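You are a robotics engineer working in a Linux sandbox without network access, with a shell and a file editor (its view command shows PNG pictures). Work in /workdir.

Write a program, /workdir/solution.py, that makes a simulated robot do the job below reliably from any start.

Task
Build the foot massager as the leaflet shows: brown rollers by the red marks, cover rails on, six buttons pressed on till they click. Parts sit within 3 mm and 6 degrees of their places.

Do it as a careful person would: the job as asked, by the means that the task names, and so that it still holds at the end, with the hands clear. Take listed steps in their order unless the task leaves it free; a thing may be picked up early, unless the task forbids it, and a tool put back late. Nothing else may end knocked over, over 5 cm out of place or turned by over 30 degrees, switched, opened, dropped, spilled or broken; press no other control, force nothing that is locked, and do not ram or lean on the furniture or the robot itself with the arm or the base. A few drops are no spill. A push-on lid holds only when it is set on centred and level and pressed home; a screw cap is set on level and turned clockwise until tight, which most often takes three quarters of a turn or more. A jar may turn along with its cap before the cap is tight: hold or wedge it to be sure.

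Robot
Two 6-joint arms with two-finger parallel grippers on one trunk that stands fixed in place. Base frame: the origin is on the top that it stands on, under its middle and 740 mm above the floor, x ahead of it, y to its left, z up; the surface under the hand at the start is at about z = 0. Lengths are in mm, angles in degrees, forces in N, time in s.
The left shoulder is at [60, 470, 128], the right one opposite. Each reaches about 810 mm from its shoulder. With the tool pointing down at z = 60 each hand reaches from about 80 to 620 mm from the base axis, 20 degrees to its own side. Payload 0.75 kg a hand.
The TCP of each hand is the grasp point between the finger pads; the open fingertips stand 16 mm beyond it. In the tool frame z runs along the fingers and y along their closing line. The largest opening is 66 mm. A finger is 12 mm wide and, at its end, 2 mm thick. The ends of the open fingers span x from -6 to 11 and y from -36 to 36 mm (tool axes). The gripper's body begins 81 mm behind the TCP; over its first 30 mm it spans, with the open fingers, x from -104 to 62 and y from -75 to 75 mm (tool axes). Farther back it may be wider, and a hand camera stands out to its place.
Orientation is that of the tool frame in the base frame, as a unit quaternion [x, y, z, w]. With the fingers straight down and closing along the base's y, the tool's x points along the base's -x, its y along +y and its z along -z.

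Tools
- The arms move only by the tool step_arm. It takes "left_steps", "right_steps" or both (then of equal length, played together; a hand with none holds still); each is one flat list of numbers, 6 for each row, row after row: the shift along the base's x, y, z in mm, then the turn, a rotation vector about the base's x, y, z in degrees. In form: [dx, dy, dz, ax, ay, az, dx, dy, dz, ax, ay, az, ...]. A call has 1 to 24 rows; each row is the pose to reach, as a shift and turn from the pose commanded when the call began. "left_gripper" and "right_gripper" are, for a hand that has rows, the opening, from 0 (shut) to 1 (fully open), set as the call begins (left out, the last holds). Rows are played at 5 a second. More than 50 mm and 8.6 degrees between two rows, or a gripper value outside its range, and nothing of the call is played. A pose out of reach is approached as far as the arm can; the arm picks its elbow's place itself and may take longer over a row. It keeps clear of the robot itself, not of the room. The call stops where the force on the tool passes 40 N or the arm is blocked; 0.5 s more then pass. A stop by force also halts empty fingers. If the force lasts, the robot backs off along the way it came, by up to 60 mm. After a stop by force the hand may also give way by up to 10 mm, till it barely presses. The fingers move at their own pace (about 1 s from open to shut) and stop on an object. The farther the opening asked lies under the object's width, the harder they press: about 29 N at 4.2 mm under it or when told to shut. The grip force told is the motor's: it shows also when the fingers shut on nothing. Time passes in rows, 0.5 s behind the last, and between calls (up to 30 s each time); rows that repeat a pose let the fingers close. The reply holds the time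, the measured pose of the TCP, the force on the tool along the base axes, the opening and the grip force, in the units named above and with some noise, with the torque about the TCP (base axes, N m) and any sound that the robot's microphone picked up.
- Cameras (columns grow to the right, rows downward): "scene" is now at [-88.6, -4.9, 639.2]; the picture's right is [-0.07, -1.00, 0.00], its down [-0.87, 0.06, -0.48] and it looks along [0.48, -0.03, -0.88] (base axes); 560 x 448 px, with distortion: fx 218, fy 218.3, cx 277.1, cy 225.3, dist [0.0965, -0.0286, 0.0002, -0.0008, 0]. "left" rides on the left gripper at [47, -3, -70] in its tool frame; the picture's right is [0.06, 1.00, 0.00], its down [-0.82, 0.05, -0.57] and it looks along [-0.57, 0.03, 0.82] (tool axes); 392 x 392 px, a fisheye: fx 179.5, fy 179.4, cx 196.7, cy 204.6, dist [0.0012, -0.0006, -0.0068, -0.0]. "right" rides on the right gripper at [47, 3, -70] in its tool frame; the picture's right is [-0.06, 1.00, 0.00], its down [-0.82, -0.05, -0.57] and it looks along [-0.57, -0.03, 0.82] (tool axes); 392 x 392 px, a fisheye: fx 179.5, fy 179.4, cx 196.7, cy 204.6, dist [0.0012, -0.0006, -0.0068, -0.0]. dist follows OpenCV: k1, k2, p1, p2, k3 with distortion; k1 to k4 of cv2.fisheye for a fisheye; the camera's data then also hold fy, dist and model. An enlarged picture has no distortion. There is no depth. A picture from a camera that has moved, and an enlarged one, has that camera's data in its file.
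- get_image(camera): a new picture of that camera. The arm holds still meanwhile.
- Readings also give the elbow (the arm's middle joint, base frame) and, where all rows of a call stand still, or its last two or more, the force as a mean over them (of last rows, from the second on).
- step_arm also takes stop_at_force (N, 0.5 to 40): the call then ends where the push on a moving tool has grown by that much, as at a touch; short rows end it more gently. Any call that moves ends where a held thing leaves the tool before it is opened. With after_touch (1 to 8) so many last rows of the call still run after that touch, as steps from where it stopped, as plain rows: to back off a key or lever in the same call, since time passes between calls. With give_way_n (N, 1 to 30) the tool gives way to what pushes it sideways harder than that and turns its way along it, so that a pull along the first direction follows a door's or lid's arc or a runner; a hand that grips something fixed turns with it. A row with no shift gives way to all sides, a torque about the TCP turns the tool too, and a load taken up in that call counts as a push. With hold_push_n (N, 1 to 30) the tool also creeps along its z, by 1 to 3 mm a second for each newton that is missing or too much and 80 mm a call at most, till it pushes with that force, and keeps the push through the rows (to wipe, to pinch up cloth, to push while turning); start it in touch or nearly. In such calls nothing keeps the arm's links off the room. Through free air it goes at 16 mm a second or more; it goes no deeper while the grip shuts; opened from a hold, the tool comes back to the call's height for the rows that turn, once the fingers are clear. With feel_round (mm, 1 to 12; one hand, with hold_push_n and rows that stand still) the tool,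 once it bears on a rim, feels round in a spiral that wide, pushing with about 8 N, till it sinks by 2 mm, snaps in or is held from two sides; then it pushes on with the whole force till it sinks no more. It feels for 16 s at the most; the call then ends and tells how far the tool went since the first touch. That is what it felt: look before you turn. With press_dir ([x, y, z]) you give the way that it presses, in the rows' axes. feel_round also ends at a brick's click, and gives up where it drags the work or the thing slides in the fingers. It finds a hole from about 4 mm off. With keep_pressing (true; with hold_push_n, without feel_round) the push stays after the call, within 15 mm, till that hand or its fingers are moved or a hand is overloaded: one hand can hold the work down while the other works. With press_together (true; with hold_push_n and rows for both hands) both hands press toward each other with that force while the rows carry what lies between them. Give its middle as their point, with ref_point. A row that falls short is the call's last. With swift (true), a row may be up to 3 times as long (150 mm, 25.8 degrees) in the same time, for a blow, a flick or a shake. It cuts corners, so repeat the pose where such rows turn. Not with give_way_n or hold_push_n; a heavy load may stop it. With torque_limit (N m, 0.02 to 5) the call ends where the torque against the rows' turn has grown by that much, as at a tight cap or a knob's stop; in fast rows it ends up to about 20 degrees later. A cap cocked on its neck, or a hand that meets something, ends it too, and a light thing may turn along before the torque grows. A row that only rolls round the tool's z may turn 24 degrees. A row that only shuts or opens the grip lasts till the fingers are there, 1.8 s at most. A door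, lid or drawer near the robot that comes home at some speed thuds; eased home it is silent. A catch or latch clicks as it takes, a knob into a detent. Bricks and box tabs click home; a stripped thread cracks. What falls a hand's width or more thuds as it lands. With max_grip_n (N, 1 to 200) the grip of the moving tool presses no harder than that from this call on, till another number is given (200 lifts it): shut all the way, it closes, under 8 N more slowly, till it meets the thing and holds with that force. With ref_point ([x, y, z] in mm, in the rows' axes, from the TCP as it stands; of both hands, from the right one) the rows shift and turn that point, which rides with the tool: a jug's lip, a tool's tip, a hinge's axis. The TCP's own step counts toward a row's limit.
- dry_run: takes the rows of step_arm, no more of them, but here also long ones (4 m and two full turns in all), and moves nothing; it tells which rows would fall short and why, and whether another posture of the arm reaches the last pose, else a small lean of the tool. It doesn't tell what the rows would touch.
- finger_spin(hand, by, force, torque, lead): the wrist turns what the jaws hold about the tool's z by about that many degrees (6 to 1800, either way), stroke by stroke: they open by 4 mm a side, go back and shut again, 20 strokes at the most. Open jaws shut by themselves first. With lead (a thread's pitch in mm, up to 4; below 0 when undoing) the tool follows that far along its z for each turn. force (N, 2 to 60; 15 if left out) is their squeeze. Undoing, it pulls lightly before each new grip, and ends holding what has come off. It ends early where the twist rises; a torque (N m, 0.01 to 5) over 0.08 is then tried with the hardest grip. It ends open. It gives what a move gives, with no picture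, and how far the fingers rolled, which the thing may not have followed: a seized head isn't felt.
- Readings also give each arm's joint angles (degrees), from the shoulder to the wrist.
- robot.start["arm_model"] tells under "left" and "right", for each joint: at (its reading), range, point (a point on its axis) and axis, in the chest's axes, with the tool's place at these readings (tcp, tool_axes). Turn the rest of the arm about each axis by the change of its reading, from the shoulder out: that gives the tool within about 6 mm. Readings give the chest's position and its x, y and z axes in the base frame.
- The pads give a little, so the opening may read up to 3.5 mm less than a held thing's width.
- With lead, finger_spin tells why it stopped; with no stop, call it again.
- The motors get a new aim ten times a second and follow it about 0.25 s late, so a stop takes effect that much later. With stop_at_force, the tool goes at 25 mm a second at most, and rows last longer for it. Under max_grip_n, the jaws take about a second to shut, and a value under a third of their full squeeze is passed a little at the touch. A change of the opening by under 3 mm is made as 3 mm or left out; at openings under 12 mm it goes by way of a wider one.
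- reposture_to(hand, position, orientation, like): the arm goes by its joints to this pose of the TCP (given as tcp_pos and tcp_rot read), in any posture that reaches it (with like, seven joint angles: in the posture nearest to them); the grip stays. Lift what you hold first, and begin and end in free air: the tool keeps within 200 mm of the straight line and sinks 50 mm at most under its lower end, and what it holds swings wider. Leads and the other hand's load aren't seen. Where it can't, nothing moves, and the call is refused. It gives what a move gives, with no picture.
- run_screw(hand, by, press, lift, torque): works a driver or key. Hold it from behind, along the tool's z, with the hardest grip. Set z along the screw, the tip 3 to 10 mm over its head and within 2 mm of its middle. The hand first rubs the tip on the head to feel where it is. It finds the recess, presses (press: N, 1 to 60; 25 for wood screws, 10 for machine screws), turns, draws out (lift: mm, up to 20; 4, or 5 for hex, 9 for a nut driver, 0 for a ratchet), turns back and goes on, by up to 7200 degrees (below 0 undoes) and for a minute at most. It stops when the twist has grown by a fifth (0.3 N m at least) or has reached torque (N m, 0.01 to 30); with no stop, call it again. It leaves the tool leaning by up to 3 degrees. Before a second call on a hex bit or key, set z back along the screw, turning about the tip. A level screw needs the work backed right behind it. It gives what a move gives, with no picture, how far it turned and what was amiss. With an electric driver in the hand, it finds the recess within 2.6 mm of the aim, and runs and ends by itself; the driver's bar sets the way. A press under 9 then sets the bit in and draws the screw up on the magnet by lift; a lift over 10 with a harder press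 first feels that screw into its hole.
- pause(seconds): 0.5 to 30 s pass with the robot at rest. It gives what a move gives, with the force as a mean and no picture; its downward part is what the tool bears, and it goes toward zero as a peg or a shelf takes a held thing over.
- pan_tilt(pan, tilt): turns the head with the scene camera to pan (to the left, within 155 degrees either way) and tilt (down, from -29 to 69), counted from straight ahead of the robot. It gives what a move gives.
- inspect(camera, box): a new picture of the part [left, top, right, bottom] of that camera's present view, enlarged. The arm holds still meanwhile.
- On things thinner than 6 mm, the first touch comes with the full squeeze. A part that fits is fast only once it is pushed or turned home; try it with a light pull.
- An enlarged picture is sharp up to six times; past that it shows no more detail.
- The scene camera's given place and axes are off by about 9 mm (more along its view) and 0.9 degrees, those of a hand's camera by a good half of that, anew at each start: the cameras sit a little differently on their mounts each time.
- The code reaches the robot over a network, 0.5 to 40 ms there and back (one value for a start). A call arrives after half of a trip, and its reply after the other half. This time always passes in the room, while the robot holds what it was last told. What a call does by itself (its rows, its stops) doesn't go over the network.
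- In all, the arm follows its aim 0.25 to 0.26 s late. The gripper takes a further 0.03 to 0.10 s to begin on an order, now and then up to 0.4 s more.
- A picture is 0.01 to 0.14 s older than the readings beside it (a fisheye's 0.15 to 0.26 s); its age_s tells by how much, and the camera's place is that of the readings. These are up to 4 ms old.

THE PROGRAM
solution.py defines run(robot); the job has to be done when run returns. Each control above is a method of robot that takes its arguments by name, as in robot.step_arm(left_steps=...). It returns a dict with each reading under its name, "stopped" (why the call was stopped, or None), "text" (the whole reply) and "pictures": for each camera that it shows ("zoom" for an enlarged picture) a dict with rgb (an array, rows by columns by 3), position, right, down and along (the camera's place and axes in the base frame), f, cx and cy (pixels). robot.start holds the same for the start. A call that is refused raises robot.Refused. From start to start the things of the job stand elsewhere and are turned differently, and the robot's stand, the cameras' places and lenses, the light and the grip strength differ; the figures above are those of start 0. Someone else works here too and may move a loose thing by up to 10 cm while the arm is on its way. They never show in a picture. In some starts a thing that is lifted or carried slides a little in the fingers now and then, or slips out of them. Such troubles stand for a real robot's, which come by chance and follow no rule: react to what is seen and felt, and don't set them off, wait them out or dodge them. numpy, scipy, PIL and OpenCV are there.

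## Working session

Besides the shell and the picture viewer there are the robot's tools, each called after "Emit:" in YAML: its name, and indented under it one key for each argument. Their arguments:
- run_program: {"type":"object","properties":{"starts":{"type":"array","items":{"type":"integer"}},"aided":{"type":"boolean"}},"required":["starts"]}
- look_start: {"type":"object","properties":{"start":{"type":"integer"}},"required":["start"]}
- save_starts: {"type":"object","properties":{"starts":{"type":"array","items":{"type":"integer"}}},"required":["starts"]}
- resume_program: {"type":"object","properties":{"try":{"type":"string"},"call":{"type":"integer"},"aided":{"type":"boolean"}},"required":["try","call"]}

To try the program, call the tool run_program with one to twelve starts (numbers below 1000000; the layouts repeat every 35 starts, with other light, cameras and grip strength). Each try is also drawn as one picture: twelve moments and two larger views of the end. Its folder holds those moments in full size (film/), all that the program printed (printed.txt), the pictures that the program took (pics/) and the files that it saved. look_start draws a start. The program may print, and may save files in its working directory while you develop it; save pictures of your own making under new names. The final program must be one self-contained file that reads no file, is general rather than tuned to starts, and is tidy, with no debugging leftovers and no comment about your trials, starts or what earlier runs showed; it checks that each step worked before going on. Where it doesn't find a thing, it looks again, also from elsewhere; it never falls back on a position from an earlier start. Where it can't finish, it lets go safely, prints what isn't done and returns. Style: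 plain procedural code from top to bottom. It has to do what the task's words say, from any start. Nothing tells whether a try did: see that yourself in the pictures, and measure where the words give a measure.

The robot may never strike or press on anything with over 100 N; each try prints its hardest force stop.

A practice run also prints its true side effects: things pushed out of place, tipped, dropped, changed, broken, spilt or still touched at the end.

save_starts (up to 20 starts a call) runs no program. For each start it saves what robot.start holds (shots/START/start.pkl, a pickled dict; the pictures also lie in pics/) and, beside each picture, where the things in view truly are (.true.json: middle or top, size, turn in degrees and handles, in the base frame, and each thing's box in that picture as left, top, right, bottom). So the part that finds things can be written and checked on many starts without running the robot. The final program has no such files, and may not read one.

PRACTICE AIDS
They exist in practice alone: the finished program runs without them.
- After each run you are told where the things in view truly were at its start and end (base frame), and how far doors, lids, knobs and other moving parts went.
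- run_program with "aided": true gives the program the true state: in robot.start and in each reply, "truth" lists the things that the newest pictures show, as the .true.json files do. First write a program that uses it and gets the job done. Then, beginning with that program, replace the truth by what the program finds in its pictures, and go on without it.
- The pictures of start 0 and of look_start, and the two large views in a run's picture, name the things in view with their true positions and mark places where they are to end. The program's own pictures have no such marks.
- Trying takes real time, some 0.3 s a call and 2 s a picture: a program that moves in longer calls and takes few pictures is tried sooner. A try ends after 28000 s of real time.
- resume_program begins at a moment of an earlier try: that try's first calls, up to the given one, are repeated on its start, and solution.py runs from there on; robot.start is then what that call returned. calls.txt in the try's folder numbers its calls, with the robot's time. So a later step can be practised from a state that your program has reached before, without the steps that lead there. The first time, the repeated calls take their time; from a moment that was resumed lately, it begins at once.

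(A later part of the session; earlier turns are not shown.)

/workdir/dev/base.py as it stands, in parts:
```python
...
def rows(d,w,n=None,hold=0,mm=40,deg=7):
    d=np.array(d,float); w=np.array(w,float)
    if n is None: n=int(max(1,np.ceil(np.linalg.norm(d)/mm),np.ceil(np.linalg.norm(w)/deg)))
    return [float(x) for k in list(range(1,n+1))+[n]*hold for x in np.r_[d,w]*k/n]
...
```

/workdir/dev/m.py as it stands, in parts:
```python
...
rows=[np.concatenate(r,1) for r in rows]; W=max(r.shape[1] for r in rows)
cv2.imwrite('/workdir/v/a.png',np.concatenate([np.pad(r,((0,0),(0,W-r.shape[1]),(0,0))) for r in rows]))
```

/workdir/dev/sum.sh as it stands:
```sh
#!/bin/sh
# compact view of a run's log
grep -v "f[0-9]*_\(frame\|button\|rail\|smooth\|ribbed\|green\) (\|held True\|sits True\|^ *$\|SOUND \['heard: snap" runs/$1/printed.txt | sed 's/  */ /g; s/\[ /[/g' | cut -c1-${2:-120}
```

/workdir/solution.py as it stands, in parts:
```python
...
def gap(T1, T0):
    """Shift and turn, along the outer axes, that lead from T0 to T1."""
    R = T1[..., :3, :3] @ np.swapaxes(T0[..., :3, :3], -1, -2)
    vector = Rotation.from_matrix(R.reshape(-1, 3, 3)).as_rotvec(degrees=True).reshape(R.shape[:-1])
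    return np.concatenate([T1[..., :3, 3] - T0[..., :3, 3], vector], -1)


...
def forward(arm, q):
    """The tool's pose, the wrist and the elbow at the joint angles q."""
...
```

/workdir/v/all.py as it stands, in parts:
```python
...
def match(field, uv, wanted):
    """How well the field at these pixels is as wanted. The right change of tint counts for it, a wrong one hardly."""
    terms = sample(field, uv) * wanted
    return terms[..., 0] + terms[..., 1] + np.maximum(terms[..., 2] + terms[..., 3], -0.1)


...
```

```bash
cd /workdir; ls runs/021_start39 | grep -v "^f[0-9]" ; dev/sum.sh 021_start39 130 | awk -F'[][ ]' '{n=$2+0; if (n>=600 && n<=1060) print}'
```

```text
calls.txt
checks.pkl
film
film.png
lags.pkl
log.pkl
pics
printed.txt
solution.py
[602 904s] settle True [0.17 0.09 -1.03 -0.32 0.23 0.1 ]
[612 918s] lower [0.09 -0.26 0.06 -0.74 0.01 -0.11] [-0.51 -3.03 7.11]
[619 924s] fit_on -> True
[619 924s] TAKE rail (374.0 396.3 14.0|177 90)
[628 941s] settle True [-0.4 -0.4 0.88 -0.1 -0.09 -0.31]
[633 945s] take -> ('left', 'direct', 'cost 2.8', 'tilt 23', 'open', 20.9)
[648 962s] settle True [-0.29 -0.22 -1.49 0.24 -0.23 0.08]
[650 964s] lower [0.84 -0.13 20.35 0.3 -0.64 0.15] [2.92 -1.12 7.4 ]
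[661 976s] settle True [0.05 0.17 -0.44 -0.06 -0.46 -0.06]
[670 988s] lower [1.08 1.21 4.1 1.52 -1.38 0.6 ] [-1.66 5.38 13.72]
[681 995s] fit_on -> False
[689 1008s] EMPTY HAND (129.8 103.9 38.8|-15 92)
[690 1009s] EMPTY HAND (129.1 106.2 37.5|-15 92)
[691 1010s] EMPTY HAND (128.9 110.1 34.1|-15 92)
[692 1012s] EMPTY HAND (129.3 110.6 30.4|-15 92)
[693 1013s] EMPTY HAND (129.7 110.9 27.2|-15 91)
[694 1014s] EMPTY HAND (129.9 111.0 26.6|-15 91)
[695 1016s] EMPTY HAND (130.0 110.8 26.5|-15 91)
[696 1017s] EMPTY HAND (130.1 110.6 26.4|-15 91)
[696 1017s] lower [-0.41 1.76 2.08 -1.21 -1.21 -0.16] [-5.14 8.84 29.79]
[697 1019s] EMPTY HAND (129.9 110.6 26.6|-15 91)
[699 1023s] set_down -> True (94.8 119.4 6.0|166 90)
[699 1023s] TAKE rail (94.8 119.4 6.0|166 90)
[702 1026s] take -> None
[710 1036s] survey True [('rai', 95, 132), ('but', 430, -366), ('but', 114, -338), ('but', 162, -379), ('but', 324, -334), ('but',
[710 1036s] TAKE rail (95.4 132.1 6.0|171 90)
[716 1054s] take -> None
[725 1065s] survey True [('rai', 95, 132), ('but', 430, -366), ('but', 162, -381), ('but', 114, -338), ('but', 324, -334), ('but',
[725 1065s] TAKE rail (95.4 132.1 6.0|171 90)
[732 1080s] settle True [0.06 -0.56 0.89 -0.02 0.1 -0.13]
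[738 1084s] take -> ('left', 'direct', 'cost 0.3', 'tilt 5', 'open', 18.7)
[738 1084s] fit_on -> False
[747 1107s] lower [-0.75 0.49 -0.12 0.2 -0.6 0.03] [1.72 -0.61 2.32]
[750 1113s] set_down -> True (329.1 160.5 6.0|-1 90)
[750 1113s] TAKE rail (329.1 160.5 6.0|-1 90)
[759 1131s] settle True [-0.31 0.99 0.1 0.14 -0.04 0.06]
[761 1135s] STOPPED stopped in row 8 (left hand): the held thing left the tool; the commanded pose is now the measured one
[761 1135s] EMPTY HAND (366.6 159.7 41.6|-1 90)
[761 1135s] held False (-41.6 0.0 10.6|180 90) open 0.0
[762 1136s] EMPTY HAND (366.2 160.1 41.6|-1 90)
[764 1141s] take -> None
[773 1150s] survey True [('rai', 326, 162), ('but', 114, -338), ('but', 430, -366), ('but', 162, -379), ('but', 324, -334), ('but'
[773 1150s] TAKE rail (326.7 162.6 6.0|177 90)
[781 1170s] settle True [0.84 0.14 0.53 -0.05 -0.08 -0.07]
[786 1175s] take -> ('left', 'direct', 'cost 0.2', 'tilt 1', 'open', 20.9)
[787 1178s] STOPPED stopped in row 7 (left hand): the held thing left the tool; the commanded pose is now the measured one
[787 1178s] EMPTY HAND (366.2 160.2 106.3|-1 91)
[788 1182s] EMPTY HAND (279.1 68.7 107.6|102 90)
[788 1182s] held False (-42.3 -0.9 11.0|-179 90) open 0.0
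[788 1182s] fit_on -> False
[788 1182s] set_down -> False False
[795 1187s] survey True [('rai', 341, 160), ('but', 162, -379), ('but', 430, -366), ('but', 324, -334), ('but', 371, -334), ('but'
[795 1187s] TAKE rail (341.9 160.1 6.0|177 90)
[803 1207s] settle True [-0.68 0.29 -0.33 0.1 0.12 -0.04]
[808 1211s] take -> ('left', 'direct', 'cost 0.2', 'tilt 1', 'open', 20.9)
[825 1230s] settle True [-0.13 0.17 -0.2 -0.31 -0.21 -0.03]
[827 1233s] lower [0.47 -0.65 22.54 -0.84 -0.52 -0.05] [-1.1 1.9 8.42]
[841 1248s] settle False [0.02 -0.65 0.53 -0.02 0.05 -0.26]
[849 1259s] lower [0.76 0.74 0.58 -0.49 -0.29 0.19] [-1.6 6.54 12.51]
[856 1265s] fit_on -> True
[856 1265s] TAKE button (324.3 -334.4 17.0|0 0)
[868 1291s] settle True [0.57 -0.54 0.42 0.06 0.16 -0.16]
[871 1295s] take -> ('right', 'direct', 'cost 1.7', 'tilt 23', 'open', 19.8)
[871 1295s] fit_on -> False
[880 1310s] lower [0.01 -0.35 0.55 0.87 0.28 -0.45] [-0.23 0.52 2.08]
[883 1316s] set_down -> True (170.0 -180.4 9.0|0 0)
[883 1316s] TAKE button (170.0 -180.4 9.0|0 0)
[894 1338s] settle True [-0.01 -0.59 1.03 -0.16 -0.1 0.1 ]
[897 1342s] take -> ('right', 'direct', 'cost 1.7', 'tilt 22', 'open', 19.8)
[905 1351s] settle True [0.05 -0.73 1.08 0.25 -0.34 -0.16]
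[906 1354s] press True [-1.46 0.31 -1.25] [0.1 -0.03 6.02]
[910 1359s] fit_on -> True
[910 1359s] TAKE button (114.8 -338.9 9.0|0 0)
[922 1383s] settle True [0.07 -0.9 0.06 0.38 -0.29 -0.13]
[925 1387s] take -> ('right', 'direct', 'cost 2.0', 'tilt 21', 'open', 20.0)
[937 1402s] settle True [-0.24 0.33 0.14 0.06 -0.02 -0.16]
[938 1404s] press True [-0.76 -1.11 0.41] [0. 0.58 6.79]
[942 1410s] fit_on -> True
[942 1410s] TAKE button (504.2 -389.5 9.0|0 0)
[952 1430s] settle True [0.03 -0.45 -0.69 -0.11 0.19 0.18]
[955 1434s] take -> ('right', 'relay', 'cost 12.1', 'tilt 30', 'open', 20.0)
[965 1449s] lower [0.77 -0.43 0.07 -0.17 -0.85 -0.37] [-1.32 -0.89 8.25]
[968 1455s] set_down -> True (430.8 -420.4 10.5|-30 90)
[968 1455s] TAKE button (162.8 -379.4 9.0|0 0)
[980 1481s] settle True [-1.06 -0.17 -0.19 0.33 -0.37 -0.18]
[983 1486s] take -> ('right', 'direct', 'cost 2.1', 'tilt 21', 'open', 19.8)
[993 1500s] settle True [0.52 -0.07 -1.13 -0.71 -0.13 -0.17]
[1004 1520s] press False [-3.66 16.11 -3.03] [-0.12 2.28 8.54]
[1005 1524s] fit_on -> False
[1015 1546s] lower [1.08 0.39 8.83 0.62 -0.36 0.61] [-2.92 -4.82 12.5 ]
[1018 1552s] set_down -> False False
[1027 1563s] survey True [('but', 430, -366), ('but', 371, -334), ('but', 390, 15), ('but', 430, -422)]
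[1027 1563s] TAKE button (371.7 -334.4 17.0|0 0)
[1037 1582s] settle True [0.74 -0.68 -0.59 -0.04 -0.47 0.08]
[1040 1586s] take -> ('right', 'direct', 'cost 2.1', 'tilt 15', 'open', 19.8)
[1050 1600s] settle True [0.22 -0.38 -0.97 -0.01 -0.05 0.09]
```

```bash
cd /workdir; grep "_frame" runs/021_start39/printed.txt | sed 's/  */ /g; s/\[ /[/g' | awk -F'[][ ]' '{n=$2+0; if (n>=60) print}' | cut -c1-110 | awk '{print $1,$3,$4,$5,$6,$(NF-2),$NF}' | column -c 200
```

```text
bash: column: command not found
```

View /workdir/runs/021_start39/film.png

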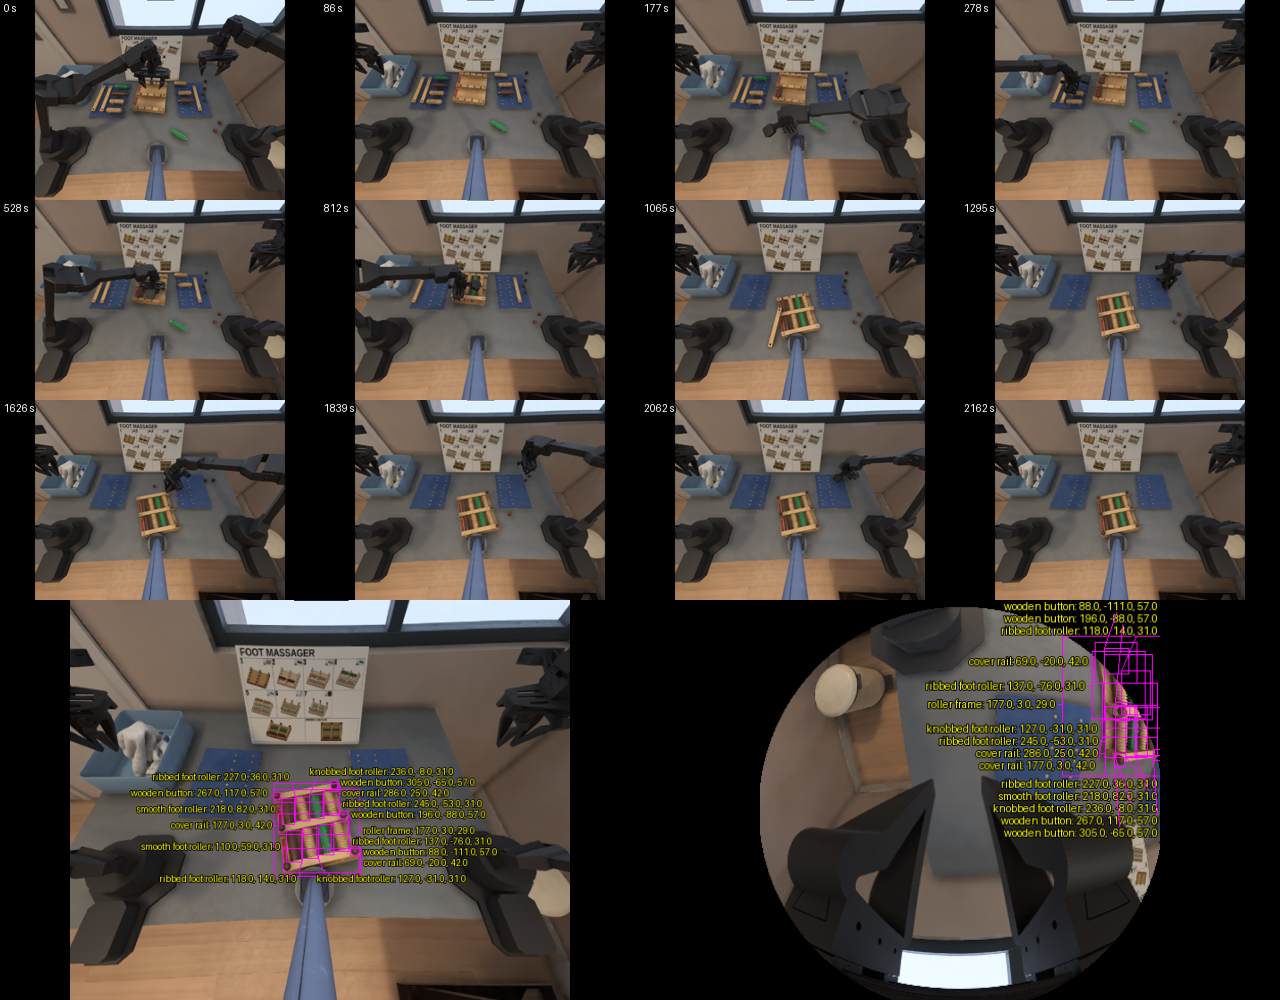

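```bash
cd /workdir; sed 's/  */ /g; s/\[ /[/g' runs/021_start39/printed.txt | awk -F'[][ ]' '{n=$2+0; if (n>=650 && n<=712) print}' | cut -c1-150; python3 - <<'E'
import pickle,numpy as np
np.set_printoptions(suppress=True,linewidth=200,precision=1)
import sys; sys.path.insert(0,'.')
import solution as S
L=pickle.load(open('runs/021_start39/lags.pkl','rb'))
arm={'shoulder':np.array([60,470,128.])}
for l in L:
    if 655<=l[0]<=700:
        print(l[0],l[1],S.forward(arm,l[2]-S.SAG)[0][:3,3],S.forward(arm,l[3])[0][:3,3],l[4],l[5],l[10])
E
```

```text
[650 964s] lower [0.84 -0.13 20.35 0.3 -0.64 0.15] [2.92 -1.12 7.4 ]
[655 968s] f135_rail (-38.3 -0.1 29.0|180 68) moved [-0.14 0.07 -0.2 -0.95 -0.42 0.38] agr 1.03
[655 968s] held True (-38.3 -0.2 29.0|180 68) open 20.9
[656 968s] f136_frame (374.0 39.0 0.7|172 90) moved [-0.12 0.11 0.23 0.09 0.18 -0.09] agr 0.68 sh 0.78
[661 976s] settle True [0.05 0.17 -0.44 -0.06 -0.46 -0.06]
[670 988s] lower [1.08 1.21 4.1 1.52 -1.38 0.6 ] [-1.66 5.38 13.72]
[675 993s] f137_rail (-40.7 -0.3 20.5|180 78) moved [-2.43 -0.07 -8.48 2.86 -10.17 -1.03] agr 0.91
[675 993s] held True (-40.7 -0.3 20.5|180 78) open 20.9
[676 993s] f138_frame (372.2 40.3 3.5|172 91) moved [-1.88 1.29 2.82 0.31 -0.43 0. ] agr 0.66 sh 0.77
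[680 995s] f139_rail (-41.9 -0.4 13.1|180 88) moved [-1.18 -0.11 -7.42 0.27 -9.42 -0.01] agr 0.92
[680 995s] held True (-41.9 -0.4 13.1|180 88) open 20.9
[681 995s] f140_frame (371.4 40.6 4.4|172 91) moved [-0.75 0.37 0.89 0.15 -0.38 -0.26] agr 0.68 sh 0.92
[681 995s] fit_on -> False
[687 1003s] f141_rail (-36.1 0.5 16.0|179 89) moved [5.73 0.95 2.9 -1.83 -1.09 -1.1 ] agr 0.64
[687 1003s] held True (-36.1 0.5 16.0|179 89) open 21.1
[689 1008s] EMPTY HAND (129.8 103.9 38.8|-15 92)
[690 1009s] EMPTY HAND (129.1 106.2 37.5|-15 92)
[691 1010s] EMPTY HAND (128.9 110.1 34.1|-15 92)
[692 1012s] EMPTY HAND (129.3 110.6 30.4|-15 92)
[693 1013s] EMPTY HAND (129.7 110.9 27.2|-15 91)
[694 1014s] EMPTY HAND (129.9 111.0 26.6|-15 91)
[695 1016s] EMPTY HAND (130.0 110.8 26.5|-15 91)
[696 1017s] EMPTY HAND (130.1 110.6 26.4|-15 91)
[696 1017s] lower [-0.41 1.76 2.08 -1.21 -1.21 -0.16] [-5.14 8.84 29.79]
[697 1019s] EMPTY HAND (129.9 110.6 26.6|-15 91)
[699 1023s] set_down -> True (94.8 119.4 6.0|166 90)
[699 1023s] TAKE rail (94.8 119.4 6.0|166 90)
[702 1026s] f142_rail (96.9 111.8 15.6|162 93) moved [2.13 -7.61 9.59 0.31 -2.97 -3.9 ] agr 0.42
[702 1026s] take -> None
[710 1036s] f143_frame (177.2 4.6 -2.0|-169 90) moved [-5.27 -0.4 -1.96 0.15 0.08 -1.08] agr 0.66 sh 0.76
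[710 1036s] survey True [('rai', 95, 132), ('but', 430, -366), ('but', 114, -338), ('but', 162, -379), ('but', 324, -334), ('but', 371, -334), ('but',
[710 1036s] TAKE rail (95.4 132.1 6.0|171 90)
[712 1043s] f144_rail (95.0 121.2 18.3|166 97) moved [-0.38 -10.96 12.29 -1.73 -6.7 -4.7 ] agr 0.69
657 left [488.76  75.08  81.04] [489.9  76.   83.5] [-0.12  0.13  1.28] [0.09, 0.15, -0.05] 20.9
658 left [490.09  73.06  80.84] [491.   74.7  82.3] [ 0.1  -0.25  1.05] [0.09, 0.15, -0.05] 20.9
659 left [489.83  72.46  80.77] [490.9  74.2  82.1] [ 1.81 -0.83  1.53] [0.13, 0.1, -0.06] 20.9
660 left [489.26  71.71  80.99] [489.5  72.5  82.1] [-0.81  0.42  0.95] [-0.02, -0.15, 0.06] 20.9
661 left [491.95  74.96  80.55] [490.8  74.1  81.5] [-0.24  0.17  0.74] [0.03, 0.15, -0.02] 20.9
662 left [490.29  73.34  77.82] [491.4  74.4  79.1] [ 3.18 -2.    2.38] [-0.02, 0.19, -0.1] 20.9
663 left [489.44  72.96  75.07] [490.9  74.3  78.3] [-0.72  1.56  5.61] [-0.11, 0.08, -0.01] 20.9
664 left [488.86  72.65  72.29] [490.8  74.9  76.7] [ 3.59 -0.97  6.26] [-0.05, 0.2, 0.01] 20.9
665 left [488.32  71.89  69.47] [490.2  74.8  73.1] [-2.9   2.94  1.85] [-0.16, 0.11, 0.08] 20.9
666 left [488.25  71.14  66.57] [490.5  74.8  72.8] [-2.82  3.6   3.92] [-0.06, 0.23, -0.01] 20.9
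667 left [487.98  70.39  63.69] [490.8  74.9  70.2] [-1.79  2.97  6.01] [-0.03, 0.31, 0.02] 20.9
668 left [487.36  69.57  60.8 ] [491.   75.1  66.6] [-4.    5.26  4.18] [-0.05, 0.28, 0.04] 20.9
669 left [486.66  68.56  57.9 ] [490.8  75.1  64.4] [-1.5   4.15  7.26] [0.0, 0.26, 0.02] 20.9
670 left [486.05  67.54  54.96] [491.1  74.9  63.7] [-1.66  5.38 13.72] [0.26, 0.4, -0.01] 20.9
671 left [491.1   73.53  96.92] [487.3  77.8  72.5] [-0.97  0.48 -9.56] [-0.31, -0.12, 0.06] 20.9
672 left [492.37  73.84  94.15] [487.8  77.2  75.7] [-5.16  2.77 -9.  ] [0.09, -0.18, 0.11] 20.9
677 left [486.85  72.06  83.77] [485.5  75.   76.7] [-9.52  7.6  -7.64] [-0.25, -0.07, 0.05] 20.9
683 left [485.68  72.55 128.64] [478.   69.3 114.5] [-10.23   6.12 -10.73] [-0.23, -0.34, 0.15] 21.1
684 left [129.37 113.66 112.18] [129.5 112.4 109.7] [ 1.72 -5.92 -0.11] [0.17, 0.09, 0.01] 21.1
688 left [130.44 115.37  27.22] [129.9 107.4  41.4] [-0.14 -1.28 16.8 ] [0.17, 0.11, -0.05] 17.6
689 left [131.2  120.65  25.22] [129.6 108.   39.7] [ 0.26 -6.31 15.94] [0.04, 0.15, 0.0] 16.9
690 left [131.82 124.51  23.28] [128.9 110.3  38.4] [-1.73 -6.6  15.73] [-0.11, 0.06, 0.03] 16.7
691 left [133.19 125.8   21.3 ] [128.6 114.2  35. ] [-2.06 -6.35 14.87] [-0.01, 0.11, 0.04] 16.3
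692 left [134.59 124.95  19.38] [129.1 114.7  31.3] [-2.29 -6.09 14.3 ] [0.14, 0.22, 0.08] 15.6
693 left [135.64 123.76  17.49] [129.5 115.1  28.1] [-2.28 -3.73 14.44] [0.17, 0.22, 0.04] 15.0
694 left [136.39 122.36  15.58] [129.7 115.2  27.5] [-3.95  0.61 17.56] [0.03, 0.17, 0.02] 15.0
695 left [136.99 120.93  13.76] [129.9 115.   27.4] [-4.68  4.4  23.11] [0.12, 0.11, -0.01] 14.7
696 left [137.44 119.75  12.07] [130.  114.8  27.3] [-5.14  8.84 29.79] [0.09, 0.11, -0.05] 14.7
697 left [130.53 116.77  23.68] [129.8 114.8  27.4] [ 0.  -0.6  5.1] [-0.02, 0.14, 0.04] 14.7
698 left [130.53 116.77  23.68] [131.2 115.2  27.3] [-0.14 -0.8   1.73] [-0.01, -0.03, -0.04] 26.8
699 left [132.81 113.66  62.47] [131.1 115.9  55.9] [-0.32  0.13 -4.02] [-0.18, -0.02, 0.04] 26.8
700 left [132.42 114.59 106.43] [130.6 116.8  99.9] [ 0.31 -0.17 -3.62] [-0.18, -0.03, 0.0] 26.8
```

```bash
cd /workdir; for r in 39 43 47 54 61 67; do echo == $r; grep "press" runs/021_start$r/printed.txt | grep -v STOPPED | sed 's/  */ /g; s/\[ /[/g' | cut -c1-80; done; sed -n 1000,1006p runs/021_start39/calls.txt | cut -c1-400
```

```text
== 39
[906 1354s] press True [-1.46 0.31 -1.25] [0.1 -0.03 6.02]
[938 1404s] press True [-0.76 -1.11 0.41] [0. 0.58 6.79]
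[1004 1520s] press False [-3.66 16.11 -3.03] [-0.12 2.28 8.54]
[1061 1622s] press False [1.68 0.88 -2.17] [-6.46 -13.16 26.63]
[1157 1821s] press True [-0.33 -1.68 -0.47] [-0.01 0.83 9.5 ]
[1214 1930s] press True [2.04 -0.47 0.91] [0.77 -1.47 6.44]
[1270 2028s] press True [0.25 1.62 0.3 ] [0.36 -2.08 9.65]
[1329 2150s] press True [0.97 0.58 -2.21] [0.17 -0.41 9.7 ]
== 43
[834 1282s] press True [1.05 -0.25 -0.01] [-0.4 -0.95 5.7 ]
[893 1390s] press True [0.3 0.53 -2.21] [0.68 0.71 5.87]
[923 1444s] press True [1.04 -0.29 1.18] [-0.78 -1.84 6.41]
[951 1492s] press True [1.18 -0.46 -0.61] [0.77 -0.71 6.83]
[1074 1710s] press True [-0.37 0.89 0.58] [-1.12 2.33 6.53]
[1189 1910s] press False [8.08 -12.02 -0.09] [-1.9 2.2 14.31]
[1231 1988s] press True [-0.33 2.46 -0.81] [3.05 -2.45 9.07]
== 47
[700 1048s] press True [4.29 0.17 -4.52] [-0.52 0.33 9.64]
[727 1093s] press True [0.73 -1.42 -0.24] [-1.98 -2.71 8.33]
[763 1155s] press False [-0.17 5.79 0.32] [-5.78 -13.43 25.52]
[831 1278s] press True [1.18 -0.07 -0.19] [-0.6 -4.13 9.77]
[871 1354s] press False [0.49 0.95 -0.29] [-3.35 -14.96 18.8 ]
[992 1585s] press False [-2.93 0.85 5.24] [0.61 -1.05 10.41]
[999 1597s] press False [-1.83 0.77 5.02] [-0.6 2.36 12.19]
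[1011 1628s] press False [-0.24 -2.2 3.73] [-1.77 10.2 25.79]
[1044 1684s] press True [0.62 0.3 7.7 ] [0.47 -2.32 8.74]
[1150 1895s] press True [0.03 -1.85 -2.33] [0.97 3.57 8.76]
[1184 1958s] press True [0.49 -1.09 0.74] [0.01 0.24 5.68]
== 54
[575 837s] press True [0.28 0.39 0.49] [-0.57 -1.48 5.97]
[604 887s] press True [1.21 0.91 0.21] [0.39 -0.09 6.27]
[633 931s] press True [0.59 0.67 0.09] [0.26 1.06 6.72]
[666 986s] press True [1.35 2.29 -0.3 ] [1.09 0.45 6.28]
[728 1094s] press True [-0.41 1.56 0.4 ] [-2.68 2.49 9.12]
[966 1512s] press False [6.66 -2.3 1.99] [3.06 -1.71 19.29]
[1007 1587s] press True [-0.79 1.99 -3.85] [2.4 -1.69 9.29]
== 61
[584 841s] press True [1.03 0.61 0.4 ] [1.15 0.29 5.89]
[611 886s] press True [1.11 -0.45 0.07] [0.13 -1.44 5.78]
[700 1043s] press True [0.87 0.36 0.81] [1.07 -0.16 6.04]
[806 1264s] press True [-0.13 0.82 -0.53] [-1.02 0.36 7.02]
[836 1331s] press False [0.09 -1.69 8.56] [0.05 -0.19 9.52]
[848 1362s] press False [0.12 -1.75 8.83] [0.31 -0.43 9.47]
[860 1394s] press False [-0.83 -1.18 8.65] [0.3 -0.66 9.11]
[873 1427s] press False [0.43 -0.27 8.75] [0.46 -0.9 9.13]
[911 1510s] press False [-0.25 -0.71 9.22] [0.33 -0.39 9.57]
[924 1543s] press False [0.77 -1.86 8.77] [0.45 -1.11 9.17]
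[932 1569s] press False [0.28 -1.77 8.9 ] [0.73 -0.85 9.49]
[945 1602s] press False [-0.14 0.01 9.25] [0.43 -1.04 9.14]
[983 1686s] press False [0.02 -2.22 9.18] [0.15 -0.15 9.53]
[994 1716s] press False [-0.43 -3.27 9.23] [0.12 -0.14 9.21]
[1006 1748s] press False [0.85 -2.17 8.56] [0.21 -0.26 9.37]
[1019 1781s] press False [-0.68 -0.91 8.91] [0.78 -0.66 9.49]
[1053 1851s] press True [0.34 1.72 0.58] [0.25 -0.64 9.52]
[1187 2106s] press True [-0.24 1.59 -0.27] [0.93 -1.55 9.38]
== 67
[627 922s] press False [-0.85 0.2 0.74] [-7.24 -12.4 20.8 ]
[681 1017s] press True [0.07 0.4 0.26] [-3.89 -11.7 18.79]
[752 1152s] press True [-1.49 -0.88 0.86] [1.19 1. 9.69]
[778 1196s] press True [0.12 -1.3 0.06] [0.1 -0.98 6.49]
[808 1254s] press True [0.23 -1.12 1.59] [1.3 3.46 8.31]
[946 1513s] press False [2.94 -2.37 -1.71] [-11.77 8.45 24.83]
[994 1595s] press False [0.37 -2.15 0.83] [-14.2 10.06 25.47]
[1029 1652s] press True [0.3 -2.27 0.12] [-2.47 0.79 9.46]
[1097 1794s] press True [-1.19 -2.7 0.87] [0.11 0.06 9.59]
1000 1514.8 s step_arm
1001 1516.1 s step_arm
1002 1517.5 s step_arm
1003 1518.8 s step_arm
1004 1520.1 s step_arm
1005 1523.7 s step_arm
1006 1523.7 s get_image
```

```bash
cd /workdir; cat > dev/pre.py <<'E'
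# the last button/frame overlays before the given calls
import sys,re,glob,cv2,numpy as np
H=int(sys.argv[1]); rows=[]
for a in sys.argv[2:]:
    run,call=a.split(':'); call=int(call); d=glob.glob('/workdir/runs/*%s'%run)[-1] if '_' not in run else '/workdir/runs/'+run
    names=[]
    for l in open(d+'/printed.txt'):
        m=re.match(r'\[(\d+) \d+s\]\s+(f\d+_\w+)',l)
        if m and int(m[1])<=call: names.append((int(m[1]),m[2]))
    last={}
    for c,n in names: last[c]=n
    ims=[]
    for c,n in sorted(last.items())[-int(__import__('os').environ.get('N',5)):]:
        im=cv2.imread('%s/%s.jpg'%(d,n)); im=cv2.resize(im,None,fx=H/len(im),fy=H/len(im),interpolation=cv2.INTER_AREA)
        cv2.putText(im,'%s c%d %s'%(run[-2:],c,n[:4]),(4,16),0,.5,(0,255,255),2); ims.append(im)
    rows.append(np.concatenate(ims,1))
W=max(r.shape[1] for r in rows)
cv2.imwrite('/workdir/v/a.png',np.concatenate([np.pad(r,((0,0),(0,W-r.shape[1]),(0,0))) for r in rows]))
E
python3 dev/pre.py 280 021_start39:1004 021_start39:1061 021_start43:1189 021_start47:763 021_start47:871
```

```text
(no output)
```

View /workdir/v/a.png

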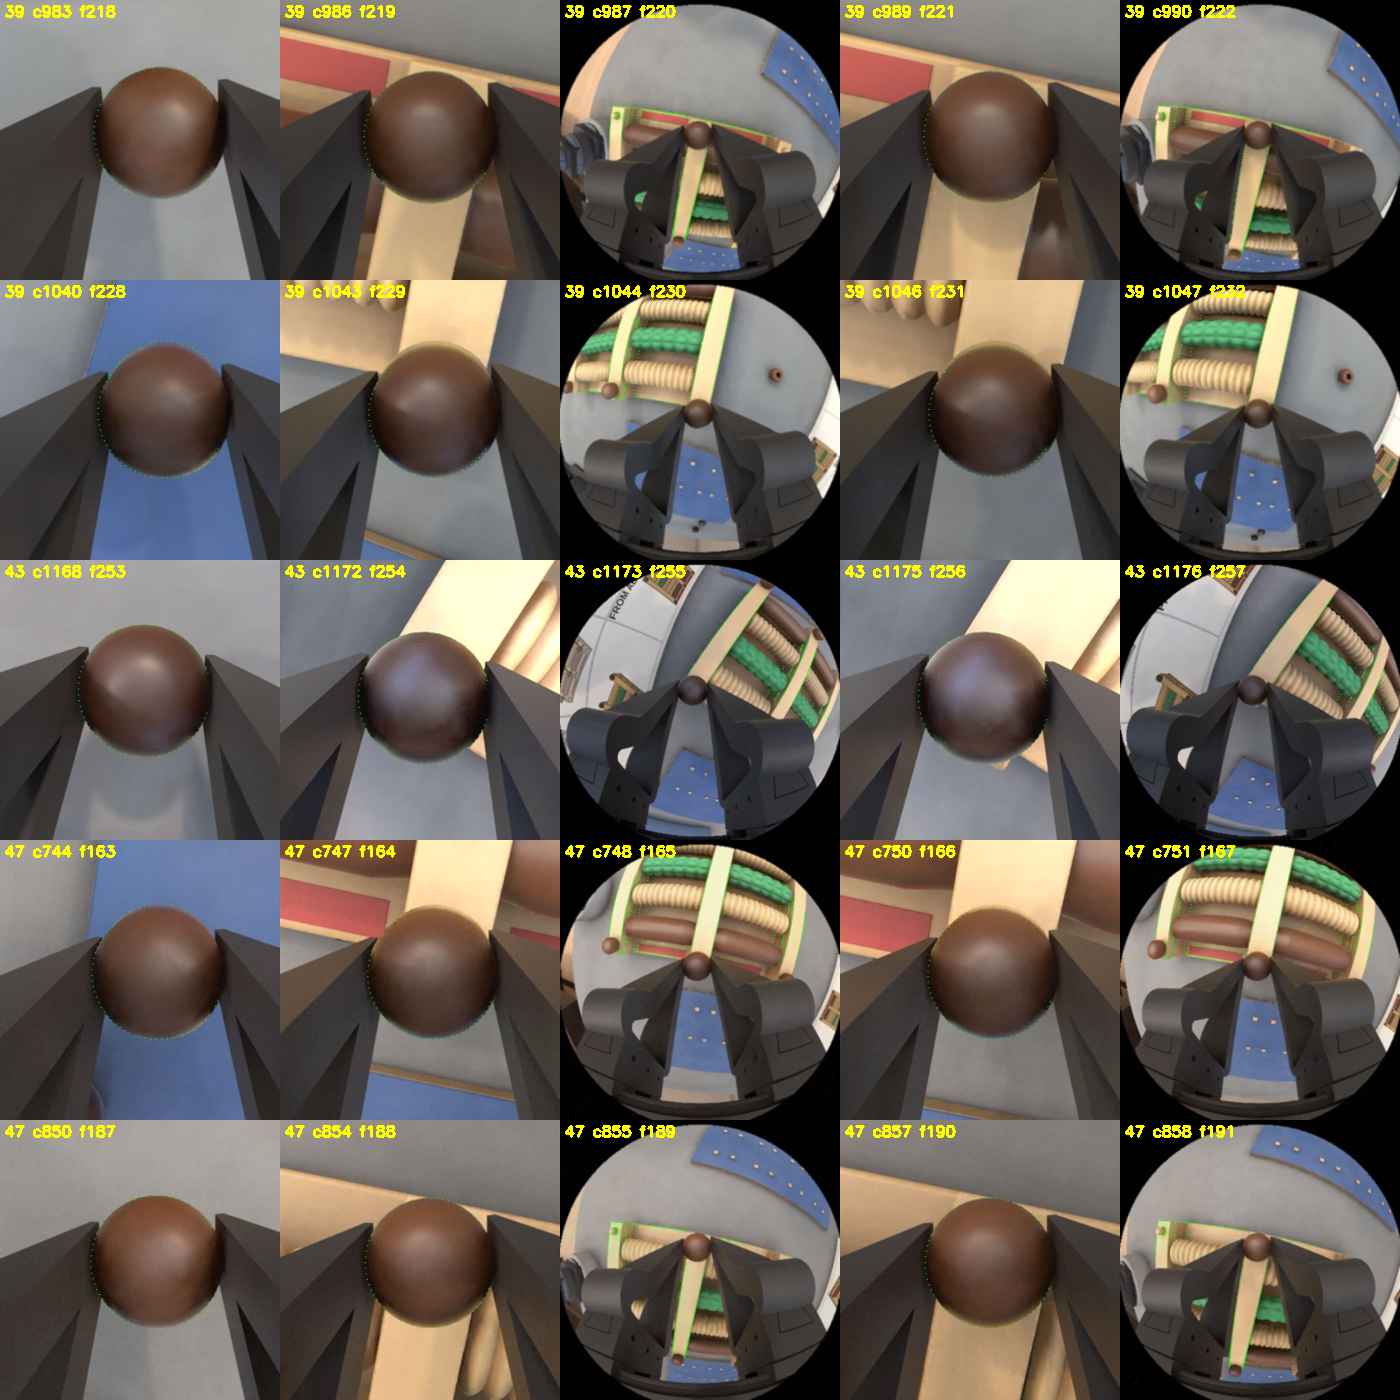

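```bash
cd /workdir; cat > dev/lag.py <<'E'
import pickle,numpy as np,sys
sys.path.insert(0,'/workdir')
import solution as S
np.set_printoptions(suppress=True,linewidth=200,precision=1)
for a in sys.argv[1:]:
    run,r=a.split(':'); lo,hi=map(int,r.split('-')); print('==',a)
    for l in pickle.load(open('/workdir/runs/%s/lags.pkl'%run,'rb')):
        if lo<=l[0]<=hi:
            arm={'shoulder':np.array([60,470*(1 if l[1]=='left' else -1),128.])}
            C,T=S.forward(arm,l[2]-S.SAG)[0],S.forward(arm,l[3])[0]
            print(l[0],l[1][0],T[:3,3],'lag',S.gap(C,T),'F',l[4],'op',l[10],(l[7] or '')[:150],'P' if 'hold_push_n' in l[8] else '')
E
python3 dev/lag.py 021_start39:992-1005 021_start39:1049-1062 021_start43:1180-1190 021_start47:753-764 021_start47:860-872
```

```text
== 021_start39:992-1005
992 r [154.5  95.7  76.4] lag [-0.9 -1.7 -3.1 -0.6  0.4 -0.1] F [-1.6 -4.5  0.1] op 19.8  
993 r [154.6  96.3  76.7] lag [-0.7  0.5  0.4  0.1  0.2  0.1] F [-1.4 -6.  -0.4] op 19.8  
994 r [151.6 106.   66.3] lag [ 2.3 -9.2 10.8 -2.8  0.   0.1] F [-0.5  0.4 10.3] op 19.8 stopped in row 2 (right hand): it sank and bears again, or is held from two sides; the commanded pose is now the measured one P
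995 r [151.9 106.4  66.5] lag [-0.3 -0.4 -2.2 -0.2  0.1  0. ] F [0.5 3.4 1.3] op 19.8  
996 r [152.  106.8  66.7] lag [-0.4 -0.8 -4.4 -0.4  0.2  0.1] F [0.6 2.  2.5] op 19.8  
997 r [151.9 107.3  66.6] lag [-0.3 -1.3 -6.3 -0.7  0.2  0.2] F [1.1 2.3 7. ] op 19.8  
998 r [151.7 107.8  66.6] lag [-0.  -1.9 -8.3 -0.8  0.2  0.1] F [0.8 2.4 7.3] op 19.8  
999 r [151.6 108.3  66.6] lag [  0.1  -2.4 -10.3  -1.1   0.2  -0. ] F [0.2 0.6 8.3] op 19.8  
1000 r [151.  109.1  66.1] lag [  0.7  -3.2 -11.8  -1.4   0.4   0.1] F [0.  1.5 5.7] op 19.8  
1001 r [150.9 109.3  65.9] lag [  0.8  -3.5 -13.6  -1.4   0.2   0.2] F [-0.3 -0.3  5.7] op 19.8  
1002 r [151.2 109.8  65.1] lag [  0.5  -4.  -14.8  -1.5   0.1   0.2] F [-0.6 -0.6  7.5] op 19.8  
1003 r [150.8 110.6  64.5] lag [  0.9  -4.9 -16.2  -1.9   0.2   0.4] F [-0.   2.4  8.4] op 19.8  
1004 r [150.5 111.5  63.9] lag [  1.2  -5.8 -17.6  -2.    0.1   0.4] F [-0.1  2.3  8.5] op 19.8  
1005 r [151.1 110.9  78.2] lag [ 1.2  1.7 13.8  1.5 -0.1 -0.1] F [ 0.7  3.5 -3.1] op 19.8  
== 021_start39:1049-1062
1049 r [304.9 -64.6  77.6] lag [-2.7 -2.  -6.4 -0.7  0.3  0.1] F [0.2 0.3 2. ] op 19.6  
1050 r [303.9 -64.3  76.9] lag [-3.7 -1.9 -5.5 -0.7  0.7  0.2] F [0.7 0.7 1.6] op 19.6  
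1051 r [305.3 -63.9  65.4] lag [-5.1 -2.3  6.  -1.7 -0.2 -0.1] F [-0.4 -1.2 10.4] op 19.6 stopped in row 2 (right hand): it sank and bears again, or is held from two sides; the commanded pose is now the measured one P
1052 r [305.3 -63.8  65.5] lag [ 0.  -0.1 -2.1 -0.  -0.   0. ] F [-2.3 -3.6  4. ] op 19.6  
1053 r [305.4 -63.7  65.5] lag [-0.1 -0.2 -4.1 -0.   0.  -0.1] F [-2.  -4.1  5. ] op 19.6  
1054 r [305.5 -63.6  65.2] lag [-0.2 -0.4 -5.8 -0.1  0.1 -0.2] F [-1.3 -3.9  8.7] op 19.6  
1055 r [305.5 -63.5  65.1] lag [-0.2 -0.5 -7.7 -0.2  0.1 -0.2] F [-2.1 -5.5 12.9] op 19.6  
1056 r [305.6 -63.6  65. ] lag [-0.3 -0.4 -9.6 -0.6  0.1 -0.3] F [-2.5 -6.2 15.8] op 19.6  
1057 r [305.6 -63.5  64.9] lag [ -0.3  -0.6 -11.5  -0.5   0.2  -0.3] F [-4.5 -8.9 17.7] op 19.6  
1058 r [305.7 -63.5  64.9] lag [ -0.4  -0.7 -13.4  -0.8   0.2  -0.3] F [-4.5 -9.4 19.8] op 19.6  
1059 r [305.7 -63.4  64.9] lag [ -0.4  -0.8 -15.4  -0.9   0.4  -0.3] F [-4.3 -9.8 20.5] op 19.6  
1060 r [305.8 -63.8  64.6] lag [ -0.5  -0.5 -17.1  -1.    0.3  -0.4] F [ -5.2 -11.5  23.2] op 19.6  
1061 r [305.8 -63.7  64.5] lag [ -0.6  -0.7 -19.   -1.1   0.3  -0.3] F [ -6.5 -13.2  26.6] op 19.6  
1062 r [304.9 -63.4  78.8] lag [ 1.   1.5 11.5  1.4 -0.7  0.1] F [ 0.7  0.7 -3.7] op 19.6  
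== 021_start43:1180-1190
1180 l [485.4  72.   59.8] lag [-0.1 -0.  -2.1 -0.   0.  -0. ] F [ 2.7 -1.7  1.9] op 19.8  
1181 l [486.1  71.4  59.6] lag [-0.9  0.5 -3.9  0.1  0.4 -0. ] F [ 2.6 -2.   3.6] op 19.8  
1182 l [486.2  71.3  59.6] lag [-1.   0.6 -5.9  0.1  0.4 -0. ] F [ 0.9 -0.7  4. ] op 19.8  
1183 l [486.6  70.9  59.6] lag [-1.4  1.  -7.9  0.4  0.5 -0.1] F [ 1.9 -1.6  5.3] op 19.8  
1184 l [486.7  70.5  59.4] lag [-1.6  1.4 -9.7  0.5  0.7 -0.1] F [ 0.9 -0.5  6.2] op 19.8  
1185 l [487.   70.1  59.4] lag [ -1.9   1.8 -11.6   0.7   0.8  -0.1] F [ 0.5 -0.1  8. ] op 19.8  
1186 l [487.4  69.7  59.5] lag [ -2.4   2.2 -13.7   0.9   0.8  -0.2] F [ 0.3  0.4 11.3] op 19.8  
1187 l [487.7  69.3  59.5] lag [ -2.8   2.6 -15.7   1.    1.   -0.3] F [-1.2  1.4 10.6] op 19.8  
1188 l [487.9  69.1  59.4] lag [ -3.    2.8 -17.6   1.2   1.2  -0.3] F [-0.1  1.8 13.2] op 19.8  
1189 l [488.3  68.6  59.4] lag [ -3.5   3.3 -19.6   1.4   1.3  -0.3] F [-1.9  2.2 14.3] op 19.8  
1190 l [487.4  70.1  70.1] lag [ 1.5 -2.9 14.3 -1.4 -1.2 -0.1] F [ 1.3 -0.8 -4. ] op 19.8  
== 021_start47:753-764
753 r [230.8 -94.4  71.5] lag [-1.4 -0.5 -4.2 -0.5  0.3  0.1] F [-0.9 -2.2  1.2] op 19.6  
754 r [230.8 -93.   71.8] lag [-1.5 -0.6 -4.2 -0.6  0.2  0. ] F [-0.3 -0.8  1.6] op 19.6  
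755 r [230.2 -89.4  61.2] lag [-0.9 -4.2  6.4 -3.   0.8  0.1] F [-0.2 -0.7 10.9] op 19.6 stopped in row 2 (right hand): it sank and bears again, or is held from two sides; the commanded pose is now the measured one P
756 r [230.2 -89.4  61.3] lag [-0.   0.  -2.1  0.   0.   0. ] F [-1.  -1.9  4.5] op 19.6  
757 r [230.2 -89.3  61.2] lag [-0.1 -0.1 -4.   0.   0.   0. ] F [-0.9 -3.8  9. ] op 19.6  
758 r [230.3 -89.2  61.1] lag [-0.2 -0.2 -5.9 -0.1  0.1  0. ] F [-1.9 -5.9 12.1] op 19.6  
759 r [230.2 -89.   61. ] lag [-0.2 -0.4 -7.8 -0.4  0.2 -0. ] F [-2.5 -6.6 14.7] op 19.6  
760 r [230.3 -88.9  60.9] lag [-0.3 -0.5 -9.7 -0.7  0.3  0.1] F [-3.4 -8.  17.1] op 19.6  
761 r [230.3 -88.6  60.8] lag [ -0.4  -0.9 -11.6  -0.7   0.3   0. ] F [ -4.8 -10.5  18.9] op 19.6  
762 r [230.2 -88.   60.4] lag [ -0.3  -1.5 -13.2  -0.9   0.3   0. ] F [ -5.7 -12.7  21.2] op 19.6  
763 r [230.3 -87.4  60.2] lag [ -0.5  -2.2 -15.   -1.2   0.4   0.1] F [ -5.8 -13.4  25.5] op 19.6  
764 r [228.7 -87.3  73.5] lag [ 2.1  1.7  9.4  1.3 -0.8 -0.3] F [ 0.4  0.7 -3.9] op 19.6  
== 021_start47:860-872
860 r [229.8  93.   68.9] lag [-1.2  2.9 -0.1  0.3 -0.1  0.2] F [-2.6 -6.6 -0.8] op 20.0  
861 r [229.7  92.8  57.6] lag [-1.1  3.1 11.2 -1.9 -0.3 -0.9] F [0.4 3.  9.1] op 20.0 stopped in row 2 (right hand): it sank and bears again, or is held from two sides; the commanded pose is now the measured one P
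862 r [229.7  92.8  57.6] lag [-0.   0.  -2.  -0.1  0.1  0. ] F [1.  2.2 5.8] op 20.0  
863 r [229.7  92.9  57.6] lag [-0.1 -0.1 -4.  -0.2  0.1  0.1] F [-0.2 -1.9  5.9] op 20.0  
864 r [229.7  93.   57.5] lag [-0.1 -0.2 -5.9 -0.3  0.1  0.1] F [ 0.7 -1.6  8.7] op 20.0  
865 r [229.7  93.   57.5] lag [-0.1 -0.2 -7.9 -0.4  0.2  0.1] F [ 0.2 -3.8  9.9] op 20.0  
866 r [229.7  93.1  57.5] lag [-0.2 -0.4 -9.9 -0.6  0.2  0. ] F [-0.6 -5.3 11.6] op 20.0  
867 r [229.7  93.2  57.4] lag [ -0.2  -0.5 -11.8  -0.7   0.2   0.1] F [-1.2 -7.3 13.3] op 20.0  
868 r [229.7  93.2  57.4] lag [ -0.2  -0.5 -13.8  -0.8   0.3   0.1] F [-2.2 -9.3 15. ] op 20.0  
869 r [229.7  93.3  57.3] lag [ -0.3  -0.7 -15.7  -0.9   0.3   0.1] F [ -2.7 -11.4  16.1] op 20.0  
870 r [229.6  93.6  57.4] lag [ -0.2  -1.  -17.8  -0.9   0.3   0.2] F [ -3.  -12.9  17.7] op 20.0  
871 r [229.6  93.7  57.4] lag [ -0.3  -1.2 -19.8  -1.1   0.3   0.2] F [ -3.4 -15.   18.8] op 20.0  
872 r [229.2  93.6  70.8] lag [ 0.1  1.7 11.9  1.1 -0.3 -0.1] F [ 1.9  5.2 -2.1] op 20.0  
```

```bash
cd /workdir; for a in 39:1005:1030 39:1062:1130 47:764:800 47:872:900 43:1190:1205; do IFS=: read r lo hi <<< "$a"; echo == $a; sed 's/  */ /g; s/\[ /[/g' runs/021_start$r/printed.txt | awk -F'[][ ]' -v lo=$lo -v hi=$hi '{n=$2+0; if (n>=lo && n<=hi) print}' | cut -c1-110 | head -12; done; N=4 python3 dev/pre.py 280 021_start39:1018 021_start39:1075 021_start43:1203 021_start47:778 021_start47:886
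```

```text
== 39:1005:1030
[1005 1524s] fit_on -> False
[1011 1538s] f223_button (6.6 1.9 -1.4|0 157) moved [3.66 0.39 -9.02 0. -0. -0. ] agr 1.17
[1011 1538s] held True (6.6 1.9 -1.4|0 157) open 19.8
[1015 1546s] lower [1.08 0.39 8.83 0.62 -0.36 0.61] [-2.92 -4.82 12.5 ]
[1018 1552s] set_down -> False False
[1027 1563s] f224_frame (177.6 4.1 -2.0|-169 90) moved [-14.93 -0.94 -1.98 -0.08 0.05 -1.32] agr 0.73 sh 0.82
[1027 1563s] survey True [('but', 430, -366), ('but', 371, -334), ('but', 390, 15), ('but', 430, -422)]
[1027 1563s] TAKE button (371.7 -334.4 17.0|0 0)
== 39:1062:1130
[1062 1626s] fit_on -> False
[1068 1640s] f233_button (2.5 1.2 8.0|0 165) moved [-0.21 0. -1.39 -0. -0. -0. ] agr 1.17
[1068 1640s] held True (2.0 0.9 9.2|0 165) open 19.6
[1071 1645s] lower [0.14 -0.98 0.23 -0.21 0.37 0.05] [-1.46 -1.5 1.88]
[1074 1651s] set_down -> True (369.3 -41.0 9.0|0 0)
[1074 1651s] TAKE button (430.9 -422.4 9.0|0 0)
[1079 1663s] f234_button (432.9 -422.8 12.7|-112 0) moved [2.02 -0.42 3.72 0. -0. -0. ] agr 1.11
[1079 1663s] f235_button (433.5 -423.2 10.2|0 180) moved [2.57 -0.86 1.24 0. 180. 0. ] agr 1.15
[1082 1668s] f236_button (433.9 -423.0 9.8|101 180) moved [0.45 0.22 -0.47 0. 0. 0. ] agr 1.22
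[1084 1672s] settle True [-0.73 0.12 0.92 -0. -0.02 -0.02]
[1087 1676s] f237_button (2.6 1.5 7.8|180 30) moved [0.14 1.51 -0.64 -0. -0. -0. ] agr 1.00
[1087 1676s] held True (2.6 1.5 7.8|180 30) open 19.8
== 47:764:800
[764 1158s] fit_on -> False
[769 1167s] f168_button (5.0 0.9 -0.2|0 165) moved [1.13 0.08 -7.04 -0. -0. 0. ] agr 1.04
[769 1167s] held True (5.0 0.9 -0.2|0 165) open 19.6
[772 1173s] lower [0.75 -0.54 6.3 0.14 -0.32 0.02] [1.81 -3.14 17.34]
[775 1180s] set_down -> False False
[783 1186s] f169_frame (231.5 10.9 -1.1|1 90) moved [4.01 -1.6 -1.12 -0. -0.05 0.63] agr 0.75 sh 0.88
[783 1186s] survey True [('rai', 377, 25), ('but', 162, -359), ('but', 435, -353), ('but', 484, -331), ('but',
[783 1186s] TAKE button (38.9 -141.6 9.0|0 0)
[787 1200s] f170_button (38.0 -141.3 10.9|63 0) moved [-0.86 0.32 1.92 -0. 0. 0. ] agr 1.34
[787 1200s] f171_button (38.1 -141.9 8.9|0 180) moved [-0.78 -0.28 -0.12 0. 180. 0. ] agr 1.16
[790 1205s] f172_button (38.2 -141.2 8.7|14 180) moved [0.15 0.64 -0.14 0. -0. 0. ] agr 1.21
[792 1209s] settle True [0.23 -0.92 0.21 -0.01 -0.17 -0.03]
== 47:872:900
[872 1357s] fit_on -> False
[876 1363s] f192_button (3.2 0.9 5.9|0 157) moved [0.06 0.04 -0.97 0. -0. 0. ] agr 1.22
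[876 1363s] held True (3.1 0.9 6.9|-0 157) open 20.0
[882 1373s] lower [0.37 0.73 0.34 0.6 -1.29 -0.95] [0.8 0.75 1.87]
[885 1379s] set_down -> True (50.4 -99.3 9.0|0 0)
[885 1379s] TAKE button (50.4 -99.3 9.0|0 0)
[890 1392s] f193_button (51.4 -98.5 7.4|142 0) moved [1.06 0.72 -1.62 -0. -0. 0. ] agr 1.29
[890 1392s] f194_button (51.4 -98.7 7.4|0 0) moved [1.06 0.59 -1.64 0. 0. 0. ] agr 1.24
[893 1398s] f195_button (52.1 -98.9 7.5|-163 0) moved [0.64 -0.23 0.17 0. -0. 0. ] agr 1.38
[898 1404s] settle False [1.5 -0.02 2.66 0.45 -0.44 0.07]
== 43:1190:1205
[1190 1914s] fit_on -> False
[1195 1924s] f258_button (6.9 0.6 0.9|-0 157) moved [2.96 0.24 -6.98 0. -0. 0. ] agr 1.00
[1195 1924s] held True (6.9 0.6 0.9|-0 157) open 19.6
[1197 1929s] lower [-0.04 -0.1 9.05 0.05 0. -0.1 ] [0.52 -3.53 13.41]
[1200 1934s] set_down -> False False
```

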